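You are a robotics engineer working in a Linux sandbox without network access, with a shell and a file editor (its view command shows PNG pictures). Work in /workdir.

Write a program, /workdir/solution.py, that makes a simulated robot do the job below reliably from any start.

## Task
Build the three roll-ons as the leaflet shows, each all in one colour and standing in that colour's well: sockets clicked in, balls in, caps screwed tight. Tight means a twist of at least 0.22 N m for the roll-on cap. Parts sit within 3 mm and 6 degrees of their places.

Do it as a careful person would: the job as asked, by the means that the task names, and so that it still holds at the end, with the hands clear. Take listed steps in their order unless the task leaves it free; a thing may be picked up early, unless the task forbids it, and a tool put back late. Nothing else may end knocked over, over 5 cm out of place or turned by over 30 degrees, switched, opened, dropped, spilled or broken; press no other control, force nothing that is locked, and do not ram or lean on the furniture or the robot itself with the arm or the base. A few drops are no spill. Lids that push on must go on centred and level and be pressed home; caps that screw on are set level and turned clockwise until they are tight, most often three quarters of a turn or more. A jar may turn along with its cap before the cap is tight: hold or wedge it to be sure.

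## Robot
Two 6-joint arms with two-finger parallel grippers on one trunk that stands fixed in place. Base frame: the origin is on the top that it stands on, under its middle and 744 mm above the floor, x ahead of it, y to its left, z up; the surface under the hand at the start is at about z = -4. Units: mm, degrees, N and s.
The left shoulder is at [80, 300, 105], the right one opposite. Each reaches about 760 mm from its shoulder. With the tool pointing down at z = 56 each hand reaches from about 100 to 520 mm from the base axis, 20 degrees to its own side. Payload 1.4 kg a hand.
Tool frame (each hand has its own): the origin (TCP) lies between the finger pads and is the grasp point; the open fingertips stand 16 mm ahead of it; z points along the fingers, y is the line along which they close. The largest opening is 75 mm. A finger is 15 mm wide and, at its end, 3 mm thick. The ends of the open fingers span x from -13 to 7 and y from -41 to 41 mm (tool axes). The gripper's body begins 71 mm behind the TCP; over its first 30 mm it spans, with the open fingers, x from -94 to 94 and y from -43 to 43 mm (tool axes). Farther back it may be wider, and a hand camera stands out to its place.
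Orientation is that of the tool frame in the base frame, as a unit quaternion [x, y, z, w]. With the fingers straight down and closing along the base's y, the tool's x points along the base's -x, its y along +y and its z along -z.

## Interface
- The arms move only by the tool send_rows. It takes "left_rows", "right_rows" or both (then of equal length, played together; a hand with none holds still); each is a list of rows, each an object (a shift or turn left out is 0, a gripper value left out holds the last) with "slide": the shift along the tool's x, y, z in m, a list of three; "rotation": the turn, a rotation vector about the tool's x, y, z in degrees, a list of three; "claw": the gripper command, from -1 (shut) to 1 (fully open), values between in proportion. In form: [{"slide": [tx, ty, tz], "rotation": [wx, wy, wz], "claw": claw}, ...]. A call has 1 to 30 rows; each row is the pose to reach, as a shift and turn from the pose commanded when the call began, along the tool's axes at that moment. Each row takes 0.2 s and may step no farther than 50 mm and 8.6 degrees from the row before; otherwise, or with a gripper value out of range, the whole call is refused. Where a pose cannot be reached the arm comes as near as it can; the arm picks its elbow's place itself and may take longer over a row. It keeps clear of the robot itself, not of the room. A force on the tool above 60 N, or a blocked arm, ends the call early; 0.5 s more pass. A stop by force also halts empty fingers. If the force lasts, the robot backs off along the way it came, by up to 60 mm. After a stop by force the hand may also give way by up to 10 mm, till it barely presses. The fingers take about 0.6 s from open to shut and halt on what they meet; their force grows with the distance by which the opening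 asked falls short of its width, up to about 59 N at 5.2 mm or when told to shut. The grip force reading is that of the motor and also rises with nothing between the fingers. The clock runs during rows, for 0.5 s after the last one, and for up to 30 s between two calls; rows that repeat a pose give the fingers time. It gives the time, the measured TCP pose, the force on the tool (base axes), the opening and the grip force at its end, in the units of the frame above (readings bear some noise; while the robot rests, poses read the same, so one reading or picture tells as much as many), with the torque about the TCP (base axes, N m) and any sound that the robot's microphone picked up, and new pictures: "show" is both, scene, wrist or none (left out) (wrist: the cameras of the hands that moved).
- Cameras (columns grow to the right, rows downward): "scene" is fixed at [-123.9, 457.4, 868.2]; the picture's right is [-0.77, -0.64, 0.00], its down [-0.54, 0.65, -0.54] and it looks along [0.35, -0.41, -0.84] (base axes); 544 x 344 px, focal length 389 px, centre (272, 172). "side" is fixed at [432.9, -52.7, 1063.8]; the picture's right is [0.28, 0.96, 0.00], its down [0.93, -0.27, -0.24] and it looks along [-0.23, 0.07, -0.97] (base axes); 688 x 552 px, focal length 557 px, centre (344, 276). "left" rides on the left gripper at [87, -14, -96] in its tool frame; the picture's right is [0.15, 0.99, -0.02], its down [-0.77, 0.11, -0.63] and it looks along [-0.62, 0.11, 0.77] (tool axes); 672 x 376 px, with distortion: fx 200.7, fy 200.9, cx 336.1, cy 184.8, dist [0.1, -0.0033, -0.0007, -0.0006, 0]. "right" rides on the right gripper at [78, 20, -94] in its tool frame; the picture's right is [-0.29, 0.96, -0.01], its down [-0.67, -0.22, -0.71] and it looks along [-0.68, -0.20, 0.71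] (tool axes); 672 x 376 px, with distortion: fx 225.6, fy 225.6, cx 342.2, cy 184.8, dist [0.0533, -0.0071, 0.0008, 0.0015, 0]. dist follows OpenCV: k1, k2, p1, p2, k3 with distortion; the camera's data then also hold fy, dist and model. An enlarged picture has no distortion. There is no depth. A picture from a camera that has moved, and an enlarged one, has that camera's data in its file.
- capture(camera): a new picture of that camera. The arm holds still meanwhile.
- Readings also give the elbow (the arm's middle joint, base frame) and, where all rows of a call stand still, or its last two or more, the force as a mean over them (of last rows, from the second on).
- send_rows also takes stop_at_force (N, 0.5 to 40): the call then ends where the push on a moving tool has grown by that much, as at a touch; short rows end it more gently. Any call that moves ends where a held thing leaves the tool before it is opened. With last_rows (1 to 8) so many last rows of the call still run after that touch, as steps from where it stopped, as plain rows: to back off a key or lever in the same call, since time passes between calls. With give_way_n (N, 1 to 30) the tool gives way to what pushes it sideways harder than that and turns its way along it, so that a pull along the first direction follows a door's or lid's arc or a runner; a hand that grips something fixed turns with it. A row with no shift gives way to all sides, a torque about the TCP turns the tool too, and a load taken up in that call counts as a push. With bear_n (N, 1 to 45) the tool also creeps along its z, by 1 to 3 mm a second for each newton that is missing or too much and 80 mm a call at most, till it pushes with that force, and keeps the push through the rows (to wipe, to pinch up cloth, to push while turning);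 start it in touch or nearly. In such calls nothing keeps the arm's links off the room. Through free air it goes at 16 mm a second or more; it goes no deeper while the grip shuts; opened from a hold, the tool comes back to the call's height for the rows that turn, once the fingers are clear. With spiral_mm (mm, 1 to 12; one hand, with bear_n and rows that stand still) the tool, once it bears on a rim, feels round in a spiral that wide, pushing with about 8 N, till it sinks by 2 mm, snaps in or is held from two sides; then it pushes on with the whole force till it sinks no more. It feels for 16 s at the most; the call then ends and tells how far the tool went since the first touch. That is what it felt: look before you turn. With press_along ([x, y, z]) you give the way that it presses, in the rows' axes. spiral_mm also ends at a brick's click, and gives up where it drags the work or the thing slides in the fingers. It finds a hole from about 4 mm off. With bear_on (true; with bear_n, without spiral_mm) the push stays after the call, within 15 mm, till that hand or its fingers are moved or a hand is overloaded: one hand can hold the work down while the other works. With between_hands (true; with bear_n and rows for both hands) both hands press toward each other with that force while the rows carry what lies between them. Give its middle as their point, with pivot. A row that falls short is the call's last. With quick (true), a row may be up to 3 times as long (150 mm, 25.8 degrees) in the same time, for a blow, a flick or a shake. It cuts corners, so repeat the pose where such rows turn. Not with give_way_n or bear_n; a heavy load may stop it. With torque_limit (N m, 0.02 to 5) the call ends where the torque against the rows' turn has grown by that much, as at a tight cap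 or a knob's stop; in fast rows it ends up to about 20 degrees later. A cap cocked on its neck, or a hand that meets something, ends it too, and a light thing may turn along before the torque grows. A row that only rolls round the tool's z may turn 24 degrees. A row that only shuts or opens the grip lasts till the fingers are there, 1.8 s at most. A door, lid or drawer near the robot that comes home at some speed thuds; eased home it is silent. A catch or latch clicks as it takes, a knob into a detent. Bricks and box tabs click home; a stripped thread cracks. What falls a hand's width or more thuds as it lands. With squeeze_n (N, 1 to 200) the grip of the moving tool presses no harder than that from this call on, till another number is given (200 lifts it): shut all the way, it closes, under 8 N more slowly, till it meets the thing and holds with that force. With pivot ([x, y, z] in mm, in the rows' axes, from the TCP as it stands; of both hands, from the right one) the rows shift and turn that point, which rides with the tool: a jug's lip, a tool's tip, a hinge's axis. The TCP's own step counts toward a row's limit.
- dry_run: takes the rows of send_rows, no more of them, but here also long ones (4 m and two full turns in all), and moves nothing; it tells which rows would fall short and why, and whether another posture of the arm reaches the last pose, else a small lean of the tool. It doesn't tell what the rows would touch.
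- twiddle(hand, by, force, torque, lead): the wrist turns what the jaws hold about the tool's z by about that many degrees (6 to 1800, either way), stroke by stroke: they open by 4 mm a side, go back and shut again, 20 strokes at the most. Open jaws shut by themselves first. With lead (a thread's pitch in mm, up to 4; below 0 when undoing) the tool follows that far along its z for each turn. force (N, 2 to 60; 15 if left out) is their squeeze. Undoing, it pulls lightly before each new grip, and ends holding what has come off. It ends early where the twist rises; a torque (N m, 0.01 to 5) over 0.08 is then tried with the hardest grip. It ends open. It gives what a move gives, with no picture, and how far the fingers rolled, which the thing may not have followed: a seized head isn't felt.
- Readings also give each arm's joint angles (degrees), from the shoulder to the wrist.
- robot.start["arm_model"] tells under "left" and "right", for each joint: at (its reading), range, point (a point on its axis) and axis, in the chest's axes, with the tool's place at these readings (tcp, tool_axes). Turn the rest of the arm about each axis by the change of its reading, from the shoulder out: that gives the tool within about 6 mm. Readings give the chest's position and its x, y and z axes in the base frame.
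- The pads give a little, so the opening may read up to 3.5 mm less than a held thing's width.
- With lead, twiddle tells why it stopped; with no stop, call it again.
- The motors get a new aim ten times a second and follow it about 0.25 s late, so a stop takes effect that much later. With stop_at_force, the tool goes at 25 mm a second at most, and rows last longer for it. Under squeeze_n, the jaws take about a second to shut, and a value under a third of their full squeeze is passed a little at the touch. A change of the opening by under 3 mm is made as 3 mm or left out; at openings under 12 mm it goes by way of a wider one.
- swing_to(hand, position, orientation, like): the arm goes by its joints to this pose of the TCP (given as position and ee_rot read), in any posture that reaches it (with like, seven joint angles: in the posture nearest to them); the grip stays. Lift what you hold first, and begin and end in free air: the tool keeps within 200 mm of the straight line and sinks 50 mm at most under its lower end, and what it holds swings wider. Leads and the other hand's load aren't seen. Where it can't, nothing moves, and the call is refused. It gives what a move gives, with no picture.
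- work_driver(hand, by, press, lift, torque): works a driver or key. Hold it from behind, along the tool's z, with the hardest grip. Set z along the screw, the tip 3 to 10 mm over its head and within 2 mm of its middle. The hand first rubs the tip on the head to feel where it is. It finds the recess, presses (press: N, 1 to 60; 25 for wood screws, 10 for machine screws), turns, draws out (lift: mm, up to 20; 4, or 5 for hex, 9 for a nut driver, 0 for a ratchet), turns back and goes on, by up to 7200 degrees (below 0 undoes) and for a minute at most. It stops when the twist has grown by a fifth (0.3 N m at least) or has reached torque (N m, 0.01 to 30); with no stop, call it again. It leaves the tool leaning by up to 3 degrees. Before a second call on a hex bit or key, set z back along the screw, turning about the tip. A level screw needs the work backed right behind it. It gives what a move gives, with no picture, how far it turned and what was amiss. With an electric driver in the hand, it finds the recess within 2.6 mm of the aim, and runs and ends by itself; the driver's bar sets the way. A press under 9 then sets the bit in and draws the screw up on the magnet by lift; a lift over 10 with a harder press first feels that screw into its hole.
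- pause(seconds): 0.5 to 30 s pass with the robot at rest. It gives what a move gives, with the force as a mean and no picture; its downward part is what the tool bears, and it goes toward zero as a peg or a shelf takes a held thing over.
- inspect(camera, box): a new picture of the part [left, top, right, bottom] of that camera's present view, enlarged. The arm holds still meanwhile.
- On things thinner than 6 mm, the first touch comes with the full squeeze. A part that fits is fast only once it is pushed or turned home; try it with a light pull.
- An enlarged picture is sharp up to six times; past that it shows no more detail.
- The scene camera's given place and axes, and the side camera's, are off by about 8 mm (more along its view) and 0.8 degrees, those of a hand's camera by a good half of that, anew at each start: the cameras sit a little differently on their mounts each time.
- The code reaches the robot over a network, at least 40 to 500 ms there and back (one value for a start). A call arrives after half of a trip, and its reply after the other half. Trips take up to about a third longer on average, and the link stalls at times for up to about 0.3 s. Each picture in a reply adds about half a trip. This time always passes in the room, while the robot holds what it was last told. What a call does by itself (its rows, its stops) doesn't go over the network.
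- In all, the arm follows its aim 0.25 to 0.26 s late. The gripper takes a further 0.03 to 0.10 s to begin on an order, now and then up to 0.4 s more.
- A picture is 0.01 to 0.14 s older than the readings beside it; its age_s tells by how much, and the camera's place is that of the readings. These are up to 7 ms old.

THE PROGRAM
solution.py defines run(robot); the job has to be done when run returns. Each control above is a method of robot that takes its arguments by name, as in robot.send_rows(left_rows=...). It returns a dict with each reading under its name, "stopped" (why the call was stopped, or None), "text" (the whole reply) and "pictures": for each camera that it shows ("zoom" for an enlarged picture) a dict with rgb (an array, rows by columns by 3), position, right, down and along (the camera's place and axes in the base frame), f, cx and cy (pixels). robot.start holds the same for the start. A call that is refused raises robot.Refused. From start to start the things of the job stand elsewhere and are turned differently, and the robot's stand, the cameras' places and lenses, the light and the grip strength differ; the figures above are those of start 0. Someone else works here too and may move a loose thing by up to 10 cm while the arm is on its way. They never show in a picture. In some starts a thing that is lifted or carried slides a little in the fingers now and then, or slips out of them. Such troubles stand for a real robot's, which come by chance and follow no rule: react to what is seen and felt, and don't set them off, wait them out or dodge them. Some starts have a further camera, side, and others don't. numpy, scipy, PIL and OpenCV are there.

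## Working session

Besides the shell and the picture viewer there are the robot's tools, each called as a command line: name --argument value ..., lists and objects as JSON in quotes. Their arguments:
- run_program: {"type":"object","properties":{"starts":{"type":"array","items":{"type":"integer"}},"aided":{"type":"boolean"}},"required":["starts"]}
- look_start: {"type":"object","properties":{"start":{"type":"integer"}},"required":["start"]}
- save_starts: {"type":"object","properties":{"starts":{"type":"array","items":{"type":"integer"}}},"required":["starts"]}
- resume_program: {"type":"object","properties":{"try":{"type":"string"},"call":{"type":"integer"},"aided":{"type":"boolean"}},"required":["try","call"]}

Start 0 reads:
t: 0.0
left_position: [398.3, 294.9, 104.6]
left_ee_rot: [-0.002, 1.0, -0.004, -0.003]
left_ft_force: [0.0, 0.1, 0.4]
left_torque: [-0.02, -0.02, -0.01]
left_grip_width: 75.2
left_finger_force: 0.0
left_joint angles: [0.5, 24.9, 0.0, 78.8, 76.5, 89.5, 0.7]
left_elbow: [191.0, 299.1, 344.1]
right_position: [395.1, -294.7, 124.8]
right_ee_rot: [0.002, 1.0, 0.005, -0.017]
right_ft_force: [1.0, 0.6, 0.3]
right_torque: [0.0, -0.01, -0.01]
right_grip_width: 75.2
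right_finger_force: 0.0
right_joint angles: [0.5, 25.9, 0.0, 73.0, 82.9, 89.4, 0.8]
right_elbow: [194.9, -299.1, 342.0]
chest position: [-0.1, 0.1, 105.0]
chest axes: [[1.0, 0.0, 0.0], [0.0, 1.0, 0.0], [0.0, 0.0, 1.0]]
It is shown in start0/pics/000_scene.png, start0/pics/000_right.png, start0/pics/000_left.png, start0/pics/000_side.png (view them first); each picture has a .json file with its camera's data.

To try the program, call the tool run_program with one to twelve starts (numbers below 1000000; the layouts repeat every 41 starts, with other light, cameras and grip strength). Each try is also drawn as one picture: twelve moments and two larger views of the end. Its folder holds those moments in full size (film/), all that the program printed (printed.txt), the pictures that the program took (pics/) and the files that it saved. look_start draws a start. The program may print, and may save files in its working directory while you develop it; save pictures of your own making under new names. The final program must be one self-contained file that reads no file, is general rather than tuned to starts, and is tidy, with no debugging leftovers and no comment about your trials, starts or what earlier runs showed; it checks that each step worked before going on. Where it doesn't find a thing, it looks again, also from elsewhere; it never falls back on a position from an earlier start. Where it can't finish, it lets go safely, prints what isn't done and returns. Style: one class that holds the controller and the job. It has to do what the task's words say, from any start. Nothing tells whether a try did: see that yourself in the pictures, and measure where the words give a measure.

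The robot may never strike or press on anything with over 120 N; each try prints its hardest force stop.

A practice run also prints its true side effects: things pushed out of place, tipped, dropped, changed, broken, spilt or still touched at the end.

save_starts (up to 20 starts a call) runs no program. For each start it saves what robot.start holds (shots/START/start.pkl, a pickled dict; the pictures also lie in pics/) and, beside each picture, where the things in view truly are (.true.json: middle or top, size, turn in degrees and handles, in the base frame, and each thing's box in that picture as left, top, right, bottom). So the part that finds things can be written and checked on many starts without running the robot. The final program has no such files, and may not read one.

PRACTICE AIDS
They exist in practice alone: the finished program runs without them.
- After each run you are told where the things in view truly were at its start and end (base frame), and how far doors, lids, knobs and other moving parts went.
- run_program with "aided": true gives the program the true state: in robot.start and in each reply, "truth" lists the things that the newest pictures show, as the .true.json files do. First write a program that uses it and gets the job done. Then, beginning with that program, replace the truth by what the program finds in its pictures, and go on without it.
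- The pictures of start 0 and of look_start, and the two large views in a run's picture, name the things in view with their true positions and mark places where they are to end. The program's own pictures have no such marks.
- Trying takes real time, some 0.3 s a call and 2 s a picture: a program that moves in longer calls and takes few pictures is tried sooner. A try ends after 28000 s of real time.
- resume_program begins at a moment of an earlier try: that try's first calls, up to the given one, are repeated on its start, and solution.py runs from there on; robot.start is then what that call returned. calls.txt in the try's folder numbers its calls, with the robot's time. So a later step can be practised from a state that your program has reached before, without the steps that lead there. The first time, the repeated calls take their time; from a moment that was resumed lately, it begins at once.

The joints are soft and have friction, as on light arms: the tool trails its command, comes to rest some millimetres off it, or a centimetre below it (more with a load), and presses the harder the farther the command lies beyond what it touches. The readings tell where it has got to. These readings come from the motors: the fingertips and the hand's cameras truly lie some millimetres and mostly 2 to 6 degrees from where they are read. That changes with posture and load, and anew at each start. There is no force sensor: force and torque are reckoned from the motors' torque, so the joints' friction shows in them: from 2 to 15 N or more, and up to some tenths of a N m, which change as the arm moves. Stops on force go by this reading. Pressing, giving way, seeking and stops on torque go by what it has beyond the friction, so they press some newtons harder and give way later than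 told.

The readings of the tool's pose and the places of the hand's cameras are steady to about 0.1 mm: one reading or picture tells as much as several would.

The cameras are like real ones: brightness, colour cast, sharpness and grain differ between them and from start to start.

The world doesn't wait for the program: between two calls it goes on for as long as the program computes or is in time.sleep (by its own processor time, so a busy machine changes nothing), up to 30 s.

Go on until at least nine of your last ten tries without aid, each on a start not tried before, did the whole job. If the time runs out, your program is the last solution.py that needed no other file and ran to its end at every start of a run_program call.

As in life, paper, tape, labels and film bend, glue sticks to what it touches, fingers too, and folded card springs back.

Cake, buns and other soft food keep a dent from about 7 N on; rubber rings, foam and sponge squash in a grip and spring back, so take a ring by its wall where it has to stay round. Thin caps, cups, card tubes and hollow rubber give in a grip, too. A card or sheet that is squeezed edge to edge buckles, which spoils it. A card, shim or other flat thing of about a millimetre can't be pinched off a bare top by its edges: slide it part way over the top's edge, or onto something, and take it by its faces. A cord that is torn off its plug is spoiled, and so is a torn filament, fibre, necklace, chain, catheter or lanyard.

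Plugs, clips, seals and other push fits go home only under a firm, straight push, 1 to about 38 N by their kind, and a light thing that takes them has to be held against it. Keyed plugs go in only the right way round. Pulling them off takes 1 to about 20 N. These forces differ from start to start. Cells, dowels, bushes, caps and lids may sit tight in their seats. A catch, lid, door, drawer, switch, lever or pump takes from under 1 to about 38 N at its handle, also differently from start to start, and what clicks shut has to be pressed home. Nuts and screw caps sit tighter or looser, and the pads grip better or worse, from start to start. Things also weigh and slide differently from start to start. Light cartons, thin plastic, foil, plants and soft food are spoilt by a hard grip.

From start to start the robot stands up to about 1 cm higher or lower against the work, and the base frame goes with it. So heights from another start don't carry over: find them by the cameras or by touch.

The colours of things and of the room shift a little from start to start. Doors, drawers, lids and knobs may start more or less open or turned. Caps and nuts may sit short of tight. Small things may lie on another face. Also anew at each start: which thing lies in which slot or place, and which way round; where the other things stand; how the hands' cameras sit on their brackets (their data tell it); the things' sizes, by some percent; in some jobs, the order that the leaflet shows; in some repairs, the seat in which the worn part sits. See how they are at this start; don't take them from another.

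```bash
cd /workdir; ls -laR . | head -50; for f in start0/pics/*.json; do echo $f; cat $f; echo; done; nproc; free -g; python3 -V
```

```text
.:
total 16
drwxr-xr-x  4 agent agent 4096 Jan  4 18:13 .
drwxr-xr-x 22 root  root  4096 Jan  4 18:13 ..
drwxr-xr-x  2 agent agent 4096 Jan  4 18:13 pics
drwxr-xr-x  3 agent agent 4096 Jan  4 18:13 start0

./pics:
total 8
drwxr-xr-x 2 agent agent 4096 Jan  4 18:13 .
drwxr-xr-x 4 agent agent 4096 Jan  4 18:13 ..

./start0:
total 12
drwxr-xr-x 3 agent agent 4096 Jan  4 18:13 .
drwxr-xr-x 4 agent agent 4096 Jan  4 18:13 ..
drwxr-xr-x 2 agent agent 4096 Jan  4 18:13 pics

./start0/pics:
total 1756
drwxr-xr-x 2 agent agent   4096 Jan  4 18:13 .
drwxr-xr-x 3 agent agent   4096 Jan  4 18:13 ..
-rw-r--r-- 1 agent agent    270 Jan  1  1970 000_left.json
-rw-r--r-- 1 agent agent 364334 Jan  1  1970 000_left.png
-rw-r--r-- 1 agent agent    274 Jan  1  1970 000_right.json
-rw-r--r-- 1 agent agent 382499 Jan  1  1970 000_right.png
-rw-r--r-- 1 agent agent    196 Jan  1  1970 000_scene.json
-rw-r--r-- 1 agent agent 351954 Jan  1  1970 000_scene.png
-rw-r--r-- 1 agent agent    193 Jan  1  1970 000_side.json
-rw-r--r-- 1 agent agent 669558 Jan  1  1970 000_side.png
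start0/pics/000_left.json
{"position": [310.9, 281.9, 200.7], "right": [-0.1536, 0.9881, 0.0104], "down": [0.7691, 0.113, 0.629], "along": [0.6203, 0.1046, -0.7774], "f": 200.7, "cx": 336.1, "cy": 184.8, "fy": 200.9, "dist": [0.1, -0.0033, -0.0007, -0.0006, 0], "model": "radial", "age_s": 0.121}
start0/pics/000_right.json
{"position": [320.1, -275.6, 221.8], "right": [0.2973, 0.9548, 0.0122], "down": [0.6962, -0.2256, 0.6815], "along": [0.6534, -0.194, -0.7317], "f": 225.6, "cx": 342.2, "cy": 184.8, "fy": 225.6, "dist": [0.0533, -0.0071, 0.0008, 0.0015, 0], "model": "radial", "age_s": 0.104}
start0/pics/000_scene.json
{"position": [-123.9, 457.4, 868.2], "right": [-0.766, -0.6428, 0.0], "down": [-0.5422, 0.6461, -0.5371], "along": [0.3453, -0.4115, -0.8435], "f": 389.2, "cx": 272.0, "cy": 172.0, "age_s": 0.107}
start0/pics/000_side.json
{"position": [432.9, -52.7, 1063.8], "right": [0.2811, 0.9597, 0.0], "down": [0.9321, -0.273, -0.2382], "along": [-0.2286, 0.067, -0.9712], "f": 557.3, "cx": 344.0, "cy": 276.0, "age_s": 0.121}
2
               total        used        free      shared  buff/cache   available
Mem:               3           0           3           0           0           3
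Swap:              0           0           0
Python 3.13.15
```

View /workdir/start0/pics/000_scene.png

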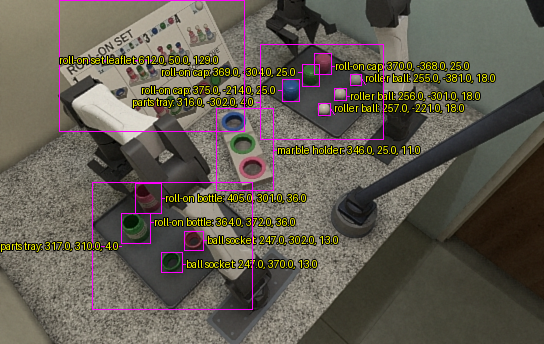

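View /workdir/start0/pics/000_side.png

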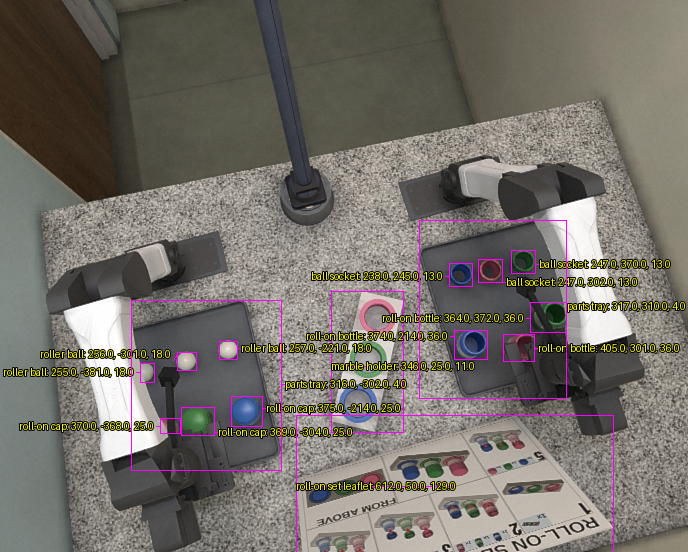

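View /workdir/start0/pics/000_left.png

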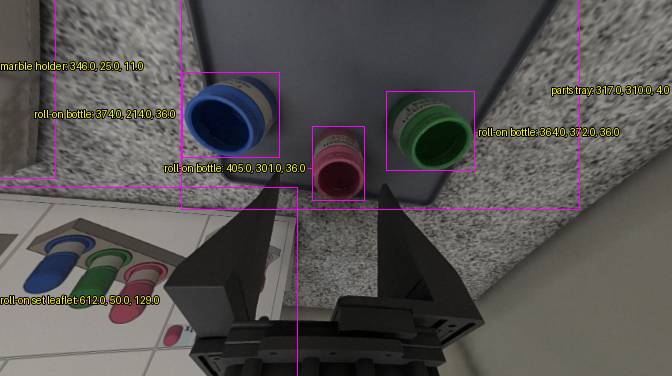

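View /workdir/start0/pics/000_right.png

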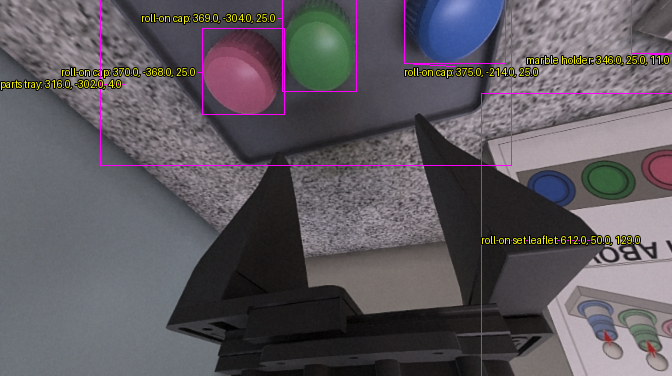

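save_starts --starts '[0,1,2,3,4,5,6,7,8,9,10,11,12,13,14,15,16,17,18,19]'

```text
shots/0: start.pkl, pics/000_scene.true.json, pics/000_right.true.json, pics/000_left.true.json, pics/000_side.true.json
shots/1: start.pkl, pics/000_scene.true.json, pics/000_right.true.json, pics/000_left.true.json, pics/000_side.true.json
shots/2: start.pkl, pics/000_scene.true.json, pics/000_right.true.json, pics/000_left.true.json, pics/000_side.true.json
shots/3: start.pkl, pics/000_scene.true.json, pics/000_right.true.json, pics/000_left.true.json
shots/4: start.pkl, pics/000_scene.true.json, pics/000_right.true.json, pics/000_left.true.json, pics/000_side.true.json
shots/5: start.pkl, pics/000_scene.true.json, pics/000_right.true.json, pics/000_left.true.json, pics/000_side.true.json
shots/6: start.pkl, pics/000_scene.true.json, pics/000_right.true.json, pics/000_left.true.json, pics/000_side.true.json
shots/7: start.pkl, pics/000_scene.true.json, pics/000_right.true.json, pics/000_left.true.json, pics/000_side.true.json
shots/8: start.pkl, pics/000_scene.true.json, pics/000_right.true.json, pics/000_left.true.json, pics/000_side.true.json
shots/9: start.pkl, pics/000_scene.true.json, pics/000_right.true.json, pics/000_left.true.json, pics/000_side.true.json
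shots/10: start.pkl, pics/000_scene.true.json, pics/000_right.true.json, pics/000_left.true.json, pics/000_side.true.json
shots/11: start.pkl, pics/000_scene.true.json, pics/000_right.true.json, pics/000_left.true.json, pics/000_side.true.json
shots/12: start.pkl, pics/000_scene.true.json, pics/000_right.true.json, pics/000_left.true.json, pics/000_side.true.json
shots/13: start.pkl, pics/000_scene.true.json, pics/000_right.true.json, pics/000_left.true.json, pics/000_side.true.json
shots/14: start.pkl, pics/000_scene.true.json, pics/000_right.true.json, pics/000_left.true.json, pics/000_side.true.json
shots/15: start.pkl, pics/000_scene.true.json, pics/000_right.true.json, pics/000_left.true.json, pics/000_side.true.json
shots/16: start.pkl, pics/000_scene.true.json, pics/000_right.true.json, pics/000_left.true.json, pics/000_side.true.json
shots/17: start.pkl, pics/000_scene.true.json, pics/000_right.true.json, pics/000_left.true.json, pics/000_side.true.json
shots/18: start.pkl, pics/000_scene.true.json, pics/000_right.true.json, pics/000_left.true.json, pics/000_side.true.json
shots/19: start.pkl, pics/000_scene.true.json, pics/000_right.true.json, pics/000_left.true.json, pics/000_side.true.json
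```

```bash
cd /workdir; ls -R shots | head -40; cat shots/0/pics/*side*.true.json
```

```text
shots:
0
1
10
11
12
13
14
15
16
17
18
19
2
3
4
5
6
7
8
9

shots/0:
pics
start.pkl

shots/0/pics:
000_left.json
000_left.png
000_left.true.json
000_right.json
000_right.png
000_right.true.json
000_scene.json
000_scene.png
000_scene.true.json
000_side.json
000_side.png
000_side.true.json

{"time_s": 0.0, "things": [{"name": "marble holder", "centre": [346.0, 25.0, 11.0], "size": [248.0, 82.0, 30.0], "yaw": -29.0, "tilt": 0, "foot_top_z": [-4.0, 26.0], "box": [331, 291, 403, 432]}, {"name": "roll-on bottle", "centre": [405.0, 301.0, 36.0], "size": [47.0, 47.0, 71.0], "yaw": -100.0, "tilt": 0, "foot_top_z": [0.0, 72.0], "box": [503, 334, 534, 361]}, {"name": "roller ball", "centre": [257.0, -221.0, 18.0], "size": [35.0, 35.0, 35.0], "yaw": 117.0, "tilt": 0, "foot_top_z": [0.0, 35.0], "box": [219, 341, 237, 359]}, {"name": "roll-on bottle", "centre": [364.0, 372.0, 36.0], "size": [47.0, 47.0, 71.0], "yaw": -67.0, "tilt": 0, "foot_top_z": [0.0, 72.0], "box": [530, 302, 566, 332]}, {"name": "roller ball", "centre": [256.0, -301.0, 18.0], "size": [35.0, 35.0, 35.0], "yaw": 123.0, "tilt": 0, "foot_top_z": [0.0, 35.0], "box": [177, 352, 196, 370]}, {"name": "roll-on bottle", "centre": [374.0, 214.0, 36.0], "size": [47.0, 47.0, 71.0], "yaw": 124.0, "tilt": 0, "foot_top_z": [0.0, 72.0], "box": [454, 330, 487, 359]}, {"name": "roller ball", "centre": [255.0, -381.0, 18.0], "size": [35.0, 35.0, 35.0], "yaw": 121.0, "tilt": 0, "foot_top_z": [0.0, 35.0], "box": [140, 363, 154, 382]}, {"name": "ball socket", "centre": [247.0, 302.0, 13.0], "size": [42.0, 42.0, 26.0], "yaw": -138.0, "tilt": 0, "foot_top_z": [0.0, 26.0], "box": [478, 259, 502, 282]}, {"name": "roll-on cap", "centre": [370.0, -368.0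, 25.0], "size": [50.0, 50.0, 49.0], "yaw": -41.0, "tilt": 0, "foot_top_z": [0.0, 49.0], "box": [160, 418, 180, 433]}, {"name": "ball socket", "centre": [247.0, 370.0, 13.0], "size": [42.0, 42.0, 26.0], "yaw": -136.0, "tilt": 0, "foot_top_z": [0.0, 26.0], "box": [511, 250, 535, 273]}, {"name": "roll-on cap", "centre": [369.0, -304.0, 25.0], "size": [50.0, 50.0, 49.0], "yaw": -65.0, "tilt": 0, "foot_top_z": [0.0, 49.0], "box": [181, 407, 214, 435]}, {"name": "ball socket", "centre": [238.0, 245.0, 13.0], "size": [42.0, 42.0, 26.0], "yaw": -97.0, "tilt": 0, "foot_top_z": [0.0, 26.0], "box": [449, 263, 472, 286]}, {"name": "roll-on cap", "centre": [375.0, -214.0, 25.0], "size": [50.0, 50.0, 49.0], "yaw": 94.0, "tilt": 0, "foot_top_z": [0.0, 49.0], "box": [231, 396, 262, 426]}, {"name": "parts tray", "centre": [317.0, 310.0, 4.0], "size": [262.0, 300.0, 15.0], "yaw": -91.0, "tilt": 0, "foot_top_z": [-4.0, 11.0], "box": [419, 220, 566, 398]}, {"name": "parts tray", "centre": [316.0, -302.0, 4.0], "size": [262.0, 300.0, 15.0], "yaw": -91.0, "tilt": 0, "foot_top_z": [-4.0, 11.0], "box": [131, 300, 281, 470]}, {"name": "roll-on set leaflet", "centre": [612.0, 50.0, 129.0], "size": [420.0, 193.0, 265.0], "yaw": -91.0, "tilt": 0, "foot_top_z": [-4.0, 261.0], "box": [296, 415, 613, 552]}]}
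```

save_starts --starts '[20,21,22,23,24,25,26,27,28,29,30,31,32,33,34,35,36,37,38,39]'

```text
shots/20: start.pkl, pics/000_scene.true.json, pics/000_right.true.json, pics/000_left.true.json, pics/000_side.true.json
shots/21: start.pkl, pics/000_scene.true.json, pics/000_right.true.json, pics/000_left.true.json, pics/000_side.true.json
shots/22: start.pkl, pics/000_scene.true.json, pics/000_right.true.json, pics/000_left.true.json, pics/000_side.true.json
shots/23: start.pkl, pics/000_scene.true.json, pics/000_right.true.json, pics/000_left.true.json, pics/000_side.true.json
shots/24: start.pkl, pics/000_scene.true.json, pics/000_right.true.json, pics/000_left.true.json, pics/000_side.true.json
shots/25: start.pkl, pics/000_scene.true.json, pics/000_right.true.json, pics/000_left.true.json, pics/000_side.true.json
shots/26: start.pkl, pics/000_scene.true.json, pics/000_right.true.json, pics/000_left.true.json, pics/000_side.true.json
shots/27: start.pkl, pics/000_scene.true.json, pics/000_right.true.json, pics/000_left.true.json, pics/000_side.true.json
shots/28: start.pkl, pics/000_scene.true.json, pics/000_right.true.json, pics/000_left.true.json, pics/000_side.true.json
shots/29: start.pkl, pics/000_scene.true.json, pics/000_right.true.json, pics/000_left.true.json, pics/000_side.true.json
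shots/30: start.pkl, pics/000_scene.true.json, pics/000_right.true.json, pics/000_left.true.json, pics/000_side.true.json
shots/31: start.pkl, pics/000_scene.true.json, pics/000_right.true.json, pics/000_left.true.json, pics/000_side.true.json
shots/32: start.pkl, pics/000_scene.true.json, pics/000_right.true.json, pics/000_left.true.json, pics/000_side.true.json
shots/33: start.pkl, pics/000_scene.true.json, pics/000_right.true.json, pics/000_left.true.json, pics/000_side.true.json
shots/34: start.pkl, pics/000_scene.true.json, pics/000_right.true.json, pics/000_left.true.json, pics/000_side.true.json
shots/35: start.pkl, pics/000_scene.true.json, pics/000_right.true.json, pics/000_left.true.json, pics/000_side.true.json
shots/36: start.pkl, pics/000_scene.true.json, pics/000_right.true.json, pics/000_left.true.json, pics/000_side.true.json
shots/37: start.pkl, pics/000_scene.true.json, pics/000_right.true.json, pics/000_left.true.json, pics/000_side.true.json
shots/38: start.pkl, pics/000_scene.true.json, pics/000_right.true.json, pics/000_left.true.json, pics/000_side.true.json
shots/39: start.pkl, pics/000_scene.true.json, pics/000_right.true.json, pics/000_left.true.json, pics/000_side.true.json
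```

```bash
cd /workdir; python3 -c "
import pickle,json,glob
s=pickle.load(open('shots/0/start.pkl','rb'))
for k,v in s.items():
    if k!='pictures': print(k, repr(v))
for k,v in s['pictures'].items(): print(k,{a:(b if a!='rgb' else b.shape) for a,b in v.items()})
for i in range(40):
    seen={}
    for f in glob.glob(f'shots/{i}/pics/*.true.json'):
        for t in json.load(open(f))['things']:
            seen[(t['name'],tuple(t['centre']))]=t
    print('---',i,len(glob.glob(f'shots/{i}/pics/*.true.json')))
    if i<6:
      for k in sorted(seen): t=seen[k]; print('  ',t['name'],t['centre'],t['size'],t['yaw'],t['tilt'],t['foot_top_z'], {a:b for a,b in t.items() if a not in ('name','centre','size','yaw','tilt','foot_top_z','box')})
"; pip list 2>/dev/null
```

```text
stopped None
text 't: 0.0\nleft_position: [398.3, 294.9, 104.6]\nleft_ee_rot: [-0.002, 1.0, -0.004, -0.003]\nleft_ft_force: [0.0, 0.1, 0.4]\nleft_torque: [-0.02, -0.02, -0.01]\nleft_grip_width: 75.2\nleft_finger_force: 0.0\nleft_joint angles: [0.5, 24.9, 0.0, 78.8, 76.5, 89.5, 0.7]\nleft_elbow: [191.0, 299.1, 344.1]\nright_position: [395.1, -294.7, 124.8]\nright_ee_rot: [0.002, 1.0, 0.005, -0.017]\nright_ft_force: [1.0, 0.6, 0.3]\nright_torque: [0.0, -0.01, -0.01]\nright_grip_width: 75.2\nright_finger_force: 0.0\nright_joint angles: [0.5, 25.9, 0.0, 73.0, 82.9, 89.4, 0.8]\nright_elbow: [194.9, -299.1, 342.0]\nchest position: [-0.1, 0.1, 105.0]\nchest axes: [[1.0, 0.0, 0.0], [0.0, 1.0, 0.0], [0.0, 0.0, 1.0]]'
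t 0.0
left_position [398.3, 294.9, 104.6]
left_ee_rot [-0.002, 1.0, -0.004, -0.003]
left_ft_force [0.0, 0.1, 0.4]
left_torque [-0.02, -0.02, -0.01]
left_grip_width 75.2
left_finger_force 0.0
left_joint angles [0.5, 24.9, 0.0, 78.8, 76.5, 89.5, 0.7]
left_elbow [191.0, 299.1, 344.1]
right_position [395.1, -294.7, 124.8]
right_ee_rot [0.002, 1.0, 0.005, -0.017]
right_ft_force [1.0, 0.6, 0.3]
right_torque [0.0, -0.01, -0.01]
right_grip_width 75.2
right_finger_force 0.0
right_joint angles [0.5, 25.9, 0.0, 73.0, 82.9, 89.4, 0.8]
right_elbow [194.9, -299.1, 342.0]
chest position [-0.1, 0.1, 105.0]
chest axes [[1.0, 0.0, 0.0], [0.0, 1.0, 0.0], [0.0, 0.0, 1.0]]
arm_model {'left': {'at': [0.51, 24.92, 0.0, 78.83, 76.52, 89.46, 0.71], 'range': [[-148.0, 173.0], [-88.0, 118.0], [0.0, 0.0], [2.0, 175.0], [-88.0, 88.0], [2.0, 178.0], [-118.0, 118.0]], 'point': [[60.0, 300.0, -40.9], [80.0, 299.8, 0.0], [80.0, 299.8, 0.0], [191.2, 298.8, 239.5], [443.5, 296.6, 239.5], [482.6, 296.3, 165.3], [442.9, 296.3, 130.2]], 'axis': [[0.0, 0.0, -1.0], [0.0089, 1.0, 0.0], [0.0, 0.0, 0.0], [0.0089, 1.0, 0.0], [0.0089, 1.0, 0.0], [1.0, -0.0089, -0.0048], [0.0049, 0.0093, 0.9999]], 'slides': [False, False, False, False, False, False, False], 'tcp': [398.3, 294.9, -0.6], 'tool_axes': [[-1.0, -0.0036, 0.0049], [-0.0036, 1.0, -0.0093], [-0.0049, -0.0093, -0.9999]]}, 'right': {'at': [0.53, 25.92, 0.0, 73.05, 82.89, 89.41, 0.76], 'range': [[-148.0, 173.0], [-88.0, 118.0], [0.0, 0.0], [2.0, 175.0], [-88.0, 88.0], [2.0, 178.0], [-118.0, 118.0]], 'point': [[60.0, -300.0, -40.9], [80.0, -299.8, 0.0], [80.0, -299.8, 0.0], [195.4, -298.7, 237.5], [446.8, -296.4, 258.5], [483.8, -296.1, 183.3], [443.2, -296.1, 149.3]], 'axis': [[0.0, 0.0, 1.0], [-0.0092, 1.0, 0.0], [0.0, 0.0, 0.0], [-0.0092, 1.0, 0.0], [-0.0092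, 1.0, 0.0], [-0.9994, -0.0092, 0.0325], [-0.0326, 0.01, -0.9994]], 'slides': [False, False, False, False, False, False, False], 'tcp': [395.0, -294.6, 19.8], 'tool_axes': [[-0.9995, 0.004, 0.0326], [0.0044, 0.9999, 0.0098], [-0.0326, 0.01, -0.9994]]}}
scene {'position': array([-123.9,  457.4,  868.2]), 'right': array([-0.766 , -0.6428,  0.    ]), 'down': array([-0.5422,  0.6461, -0.5371]), 'along': array([ 0.3453, -0.4115, -0.8435]), 'f': 389.2, 'cx': 272.0, 'cy': 172.0, 'age_s': 0.107, 'rgb': (344, 544, 3)}
right {'position': array([ 320.1, -275.6,  221.8]), 'right': array([0.2973, 0.9548, 0.0122]), 'down': array([ 0.6962, -0.2256,  0.6815]), 'along': array([ 0.6534, -0.194 , -0.7317]), 'f': 225.6, 'cx': 342.2, 'cy': 184.8, 'fy': 225.6, 'dist': array([ 0.0533, -0.0071,  0.0008,  0.0015,  0.    ]), 'model': 'radial', 'age_s': 0.104, 'rgb': (376, 672, 3)}
left {'position': array([310.9, 281.9, 200.7]), 'right': array([-0.1536,  0.9881,  0.0104]), 'down': array([0.7691, 0.113 , 0.629 ]), 'along': array([ 0.6203,  0.1046, -0.7774]), 'f': 200.7, 'cx': 336.1, 'cy': 184.8, 'fy': 200.9, 'dist': array([ 0.1   , -0.0033, -0.0007, -0.0006,  0.    ]), 'model': 'radial', 'age_s': 0.121, 'rgb': (376, 672, 3)}
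side {'position': array([ 432.9,  -52.7, 1063.8]), 'right': array([0.2811, 0.9597, 0.    ]), 'down': array([ 0.9321, -0.273 , -0.2382]), 'along': array([-0.2286,  0.067 , -0.9712]), 'f': 557.3, 'cx': 344.0, 'cy': 276.0, 'age_s': 0.121, 'rgb': (552, 688, 3)}
--- 0 4
   ball socket [238.0, 245.0, 13.0] [42.0, 42.0, 26.0] -97.0 0 [0.0, 26.0] {}
   ball socket [247.0, 302.0, 13.0] [42.0, 42.0, 26.0] -138.0 0 [0.0, 26.0] {}
   ball socket [247.0, 370.0, 13.0] [42.0, 42.0, 26.0] -136.0 0 [0.0, 26.0] {}
   marble holder [346.0, 25.0, 11.0] [248.0, 82.0, 30.0] -29.0 0 [-4.0, 26.0] {}
   parts tray [316.0, -302.0, 4.0] [262.0, 300.0, 15.0] -91.0 0 [-4.0, 11.0] {}
   parts tray [317.0, 310.0, 4.0] [262.0, 300.0, 15.0] -91.0 0 [-4.0, 11.0] {}
   roll-on bottle [364.0, 372.0, 36.0] [47.0, 47.0, 71.0] -67.0 0 [0.0, 72.0] {}
   roll-on bottle [374.0, 214.0, 36.0] [47.0, 47.0, 71.0] 124.0 0 [0.0, 72.0] {}
   roll-on bottle [405.0, 301.0, 36.0] [47.0, 47.0, 71.0] -100.0 0 [0.0, 72.0] {}
   roll-on cap [369.0, -304.0, 25.0] [50.0, 50.0, 49.0] -65.0 0 [0.0, 49.0] {}
   roll-on cap [370.0, -368.0, 25.0] [50.0, 50.0, 49.0] -41.0 0 [0.0, 49.0] {}
   roll-on cap [375.0, -214.0, 25.0] [50.0, 50.0, 49.0] 94.0 0 [0.0, 49.0] {}
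   roll-on set leaflet [612.0, 50.0, 129.0] [420.0, 193.0, 265.0] -91.0 0 [-4.0, 261.0] {}
   roller ball [255.0, -381.0, 18.0] [35.0, 35.0, 35.0] 121.0 0 [0.0, 35.0] {}
   roller ball [256.0, -301.0, 18.0] [35.0, 35.0, 35.0] 123.0 0 [0.0, 35.0] {}
   roller ball [257.0, -221.0, 18.0] [35.0, 35.0, 35.0] 117.0 0 [0.0, 35.0] {}
--- 1 4
   ball socket [225.0, 452.0, 6.0] [36.0, 36.0, 22.0] -7.0 0 [-5.0, 17.0] {}
   ball socket [265.0, 360.0, 6.0] [36.0, 36.0, 22.0] 37.0 0 [-5.0, 17.0] {}
   ball socket [270.0, 276.0, 6.0] [36.0, 36.0, 22.0] -67.0 0 [-5.0, 17.0] {}
   marble holder [356.0, 54.0, 4.0] [214.0, 71.0, 26.0] -154.0 0 [-9.0, 17.0] {}
   parts tray [313.0, 361.0, -2.0] [273.0, 308.0, 14.0] -89.0 0 [-9.0, 4.0] {}
   parts tray [376.0, -243.0, -2.0] [273.0, 308.0, 14.0] -85.0 0 [-9.0, 4.0] {}
   roll-on bottle [350.0, 457.0, 25.0] [41.0, 41.0, 62.0] 90.0 0 [-5.0, 56.0] {}
   roll-on bottle [377.0, 374.0, 25.0] [41.0, 41.0, 62.0] 115.0 0 [-5.0, 56.0] {}
   roll-on bottle [392.0, 252.0, 25.0] [41.0, 41.0, 62.0] -160.0 0 [-5.0, 56.0] {}
   roll-on cap [422.0, -179.0, 16.0] [43.0, 43.0, 42.0] 106.0 0 [-5.0, 37.0] {}
   roll-on cap [433.0, -304.0, 16.0] [43.0, 43.0, 42.0] -54.0 0 [-5.0, 37.0] {}
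   roll-on cap [442.0, -237.0, 16.0] [43.0, 43.0, 42.0] -12.0 0 [-5.0, 37.0] {}
   roll-on set leaflet [597.0, 79.0, 123.0] [420.0, 193.0, 265.0] -85.0 0 [-9.0, 256.0] {}
   roller ball [307.0, -166.0, 9.0] [30.0, 30.0, 30.0] 3.0 0 [-6.0, 24.0] {}
   roller ball [315.0, -249.0, 9.0] [30.0, 30.0, 30.0] -144.0 0 [-5.0, 24.0] {}
   roller ball [341.0, -313.0, 9.0] [30.0, 30.0, 30.0] 6.0 0 [-6.0, 24.0] {}
--- 2 4
   ball socket [228.0, 294.0, 11.0] [42.0, 42.0, 26.0] 4.0 0 [-2.0, 24.0] {}
   ball socket [251.0, 219.0, 11.0] [42.0, 42.0, 26.0] 168.0 0 [-2.0, 24.0] {}
   ball socket [302.0, 141.0, 11.0] [42.0, 42.0, 26.0] -33.0 0 [-2.0, 24.0] {}
   marble holder [395.0, -84.0, 10.0] [248.0, 82.0, 30.0] 94.0 0 [-6.0, 25.0] {}
   parts tray [317.0, 229.0, 1.0] [255.0, 278.0, 13.0] -73.0 0 [-6.0, 8.0] {}
   parts tray [374.0, -393.0, 1.0] [255.0, 278.0, 13.0] -78.0 0 [-6.0, 8.0] {}
   roll-on bottle [328.0, 325.0, 34.0] [48.0, 48.0, 71.0] -152.0 0 [-2.0, 70.0] {}
   roll-on bottle [410.0, 170.0, 34.0] [48.0, 48.0, 71.0] -101.0 0 [-2.0, 70.0] {}
   roll-on bottle [451.0, -472.0, 34.0] [48.0, 48.0, 71.0] 70.0 0 [-2.0, 70.0] {}
   roll-on cap [382.0, 258.0, 23.0] [50.0, 50.0, 49.0] -45.0 0 [-2.0, 47.0] {}
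   roll-on cap [399.0, -312.0, 23.0] [50.0, 50.0, 49.0] -175.0 0 [-2.0, 47.0] {}
   roll-on cap [417.0, -395.0, 23.0] [50.0, 50.0, 49.0] -86.0 0 [-2.0, 47.0] {}
   roll-on set leaflet [678.0, -108.0, 127.0] [420.0, 193.0, 265.0] -88.0 0 [-6.0, 260.0] {}
   roller ball [304.0, -329.0, 16.0] [35.0, 35.0, 35.0] -24.0 0 [-2.0, 33.0] {}
   roller ball [346.0, -397.0, 16.0] [35.0, 35.0, 35.0] 53.0 0 [-2.0, 33.0] {}
   roller ball [361.0, -484.0, 16.0] [35.0, 35.0, 35.0] -163.0 0 [-2.0, 33.0] {}
--- 3 3
   ball socket [246.0, 308.0, 15.0] [36.0, 36.0, 22.0] -12.0 0 [4.0, 27.0] {}
   marble holder [393.0, 52.0, 13.0] [214.0, 71.0, 26.0] 94.0 0 [0.0, 26.0] {}
   parts tray [292.0, 381.0, 7.0] [260.0, 293.0, 15.0] -79.0 0 [0.0, 15.0] {}
   parts tray [305.0, -270.0, 7.0] [260.0, 293.0, 15.0] -84.0 0 [0.0, 15.0] {}
   roll-on bottle [335.0, 454.0, 35.0] [41.0, 41.0, 62.0] 121.0 0 [4.0, 66.0] {}
   roll-on bottle [365.0, -173.0, 35.0] [41.0, 41.0, 62.0] -33.0 0 [4.0, 66.0] {}
   roll-on bottle [372.0, 294.0, 35.0] [41.0, 41.0, 62.0] 45.0 0 [4.0, 66.0] {}
   roll-on cap [338.0, -266.0, 25.0] [43.0, 43.0, 42.0] 45.0 0 [4.0, 46.0] {}
   roll-on cap [361.0, 386.0, 25.0] [43.0, 43.0, 42.0] 56.0 0 [4.0, 46.0] {}
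   roll-on cap [368.0, -338.0, 25.0] [43.0, 43.0, 42.0] 132.0 0 [4.0, 46.0] {}
   roll-on set leaflet [603.0, -12.0, 133.0] [420.0, 193.0, 265.0] -91.0 0 [0.0, 265.0] {}
   roller ball [238.0, -198.0, 19.0] [30.0, 30.0, 30.0] 8.0 0 [4.0, 34.0] {}
   roller ball [247.0, -276.0, 19.0] [30.0, 30.0, 30.0] -84.0 0 [4.0, 34.0] {}
   roller ball [255.0, -355.0, 19.0] [30.0, 30.0, 30.0] -168.0 0 [4.0, 34.0] {}
--- 4 4
   ball socket [260.0, 399.0, 6.0] [36.0, 36.0, 22.0] 105.0 0 [-5.0, 17.0] {}
   ball socket [266.0, 324.0, 6.0] [36.0, 36.0, 22.0] -51.0 0 [-5.0, 17.0] {}
   ball socket [301.0, 238.0, 6.0] [36.0, 36.0, 22.0] 114.0 0 [-5.0, 17.0] {}
   marble holder [338.0, -24.0, 4.0] [213.0, 70.0, 26.0] 5.0 0 [-9.0, 17.0] {}
   parts tray [278.0, -325.0, -3.0] [269.0, 285.0, 13.0] -88.0 0 [-9.0, 4.0] {}
   parts tray [347.0, 313.0, -3.0] [269.0, 285.0, 13.0] -86.0 0 [-9.0, 4.0] {}
   roll-on bottle [396.0, 392.0, 25.0] [41.0, 41.0, 61.0] -92.0 0 [-5.0, 56.0] {}
   roll-on bottle [404.0, 321.0, 25.0] [41.0, 41.0, 61.0] -126.0 0 [-5.0, 56.0] {}
   roll-on bottle [412.0, 254.0, 25.0] [41.0, 41.0, 61.0] -70.0 0 [-5.0, 56.0] {}
   roll-on cap [313.0, -245.0, 15.0] [43.0, 43.0, 42.0] 136.0 0 [-5.0, 36.0] {}
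   roll-on cap [324.0, -310.0, 15.0] [43.0, 43.0, 42.0] -150.0 0 [-5.0, 36.0] {}
   roll-on cap [365.0, -391.0, 15.0] [43.0, 43.0, 42.0] -83.0 0 [-5.0, 36.0] {}
   roll-on set leaflet [597.0, -70.0, 123.0] [420.0, 193.0, 265.0] -84.0 0 [-9.0, 256.0] {}
   roller ball [218.0, -245.0, 9.0] [30.0, 30.0, 30.0] -53.0 0 [-5.0, 24.0] {}
   roller ball [221.0, -327.0, 9.0] [30.0, 30.0, 30.0] 69.0 0 [-5.0, 24.0] {}
   roller ball [224.0, -408.0, 9.0] [30.0, 30.0, 30.0] 178.0 0 [-5.0, 24.0] {}
--- 5 4
   ball socket [227.0, 366.0, 15.0] [41.0, 41.0, 26.0] 126.0 0 [3.0, 28.0] {}
   ball socket [230.0, 300.0, 15.0] [41.0, 41.0, 26.0] -88.0 0 [3.0, 28.0] {}
   ball socket [276.0, 207.0, 15.0] [41.0, 41.0, 26.0] -83.0 0 [3.0, 28.0] {}
   marble holder [341.0, -21.0, 13.0] [245.0, 81.0, 30.0] 95.0 0 [-2.0, 28.0] {}
   parts tray [307.0, 293.0, 6.0] [255.0, 289.0, 15.0] -83.0 0 [-2.0, 13.0] {}
   parts tray [384.0, -324.0, 6.0] [255.0, 289.0, 15.0] -79.0 0 [-2.0, 13.0] {}
   roll-on bottle [363.0, 214.0, 38.0] [47.0, 47.0, 70.0] -3.0 0 [3.0, 73.0] {}
   roll-on bottle [449.0, -381.0, 38.0] [47.0, 47.0, 70.0] -178.0 0 [3.0, 73.0] {}
   roll-on bottle [449.0, -322.0, 38.0] [47.0, 47.0, 70.0] -147.0 0 [3.0, 73.0] {}
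   roll-on cap [353.0, 364.0, 27.0] [50.0, 50.0, 48.0] 103.0 0 [3.0, 50.0] {}
   roll-on cap [360.0, 291.0, 27.0] [50.0, 50.0, 48.0] -96.0 0 [3.0, 50.0] {}
   roll-on cap [416.0, -220.0, 27.0] [50.0, 50.0, 48.0] 14.0 0 [3.0, 50.0] {}
   roll-on set leaflet [641.0, -36.0, 131.0] [420.0, 193.0, 265.0] -85.0 0 [-2.0, 264.0] {}
   roller ball [312.0, -259.0, 20.0] [34.0, 34.0, 34.0] 29.0 0 [3.0, 37.0] {}
   roller ball [327.0, -335.0, 20.0] [34.0, 34.0, 34.0] -22.0 0 [3.0, 37.0] {}
   roller ball [342.0, -411.0, 20.0] [34.0, 34.0, 34.0] -71.0 0 [3.0, 37.0] {}
--- 6 4
--- 7 4
--- 8 4
--- 9 4
--- 10 4
--- 11 4
--- 12 4
--- 13 4
--- 14 4
--- 15 4
--- 16 4
--- 17 4
--- 18 4
--- 19 4
--- 20 4
--- 21 4
--- 22 4
--- 23 4
--- 24 4
--- 25 4
--- 26 4
--- 27 4
--- 28 4
--- 29 4
--- 30 4
--- 31 4
--- 32 4
--- 33 4
--- 34 4
--- 35 4
--- 36 4
--- 37 4
--- 38 4
--- 39 4
```

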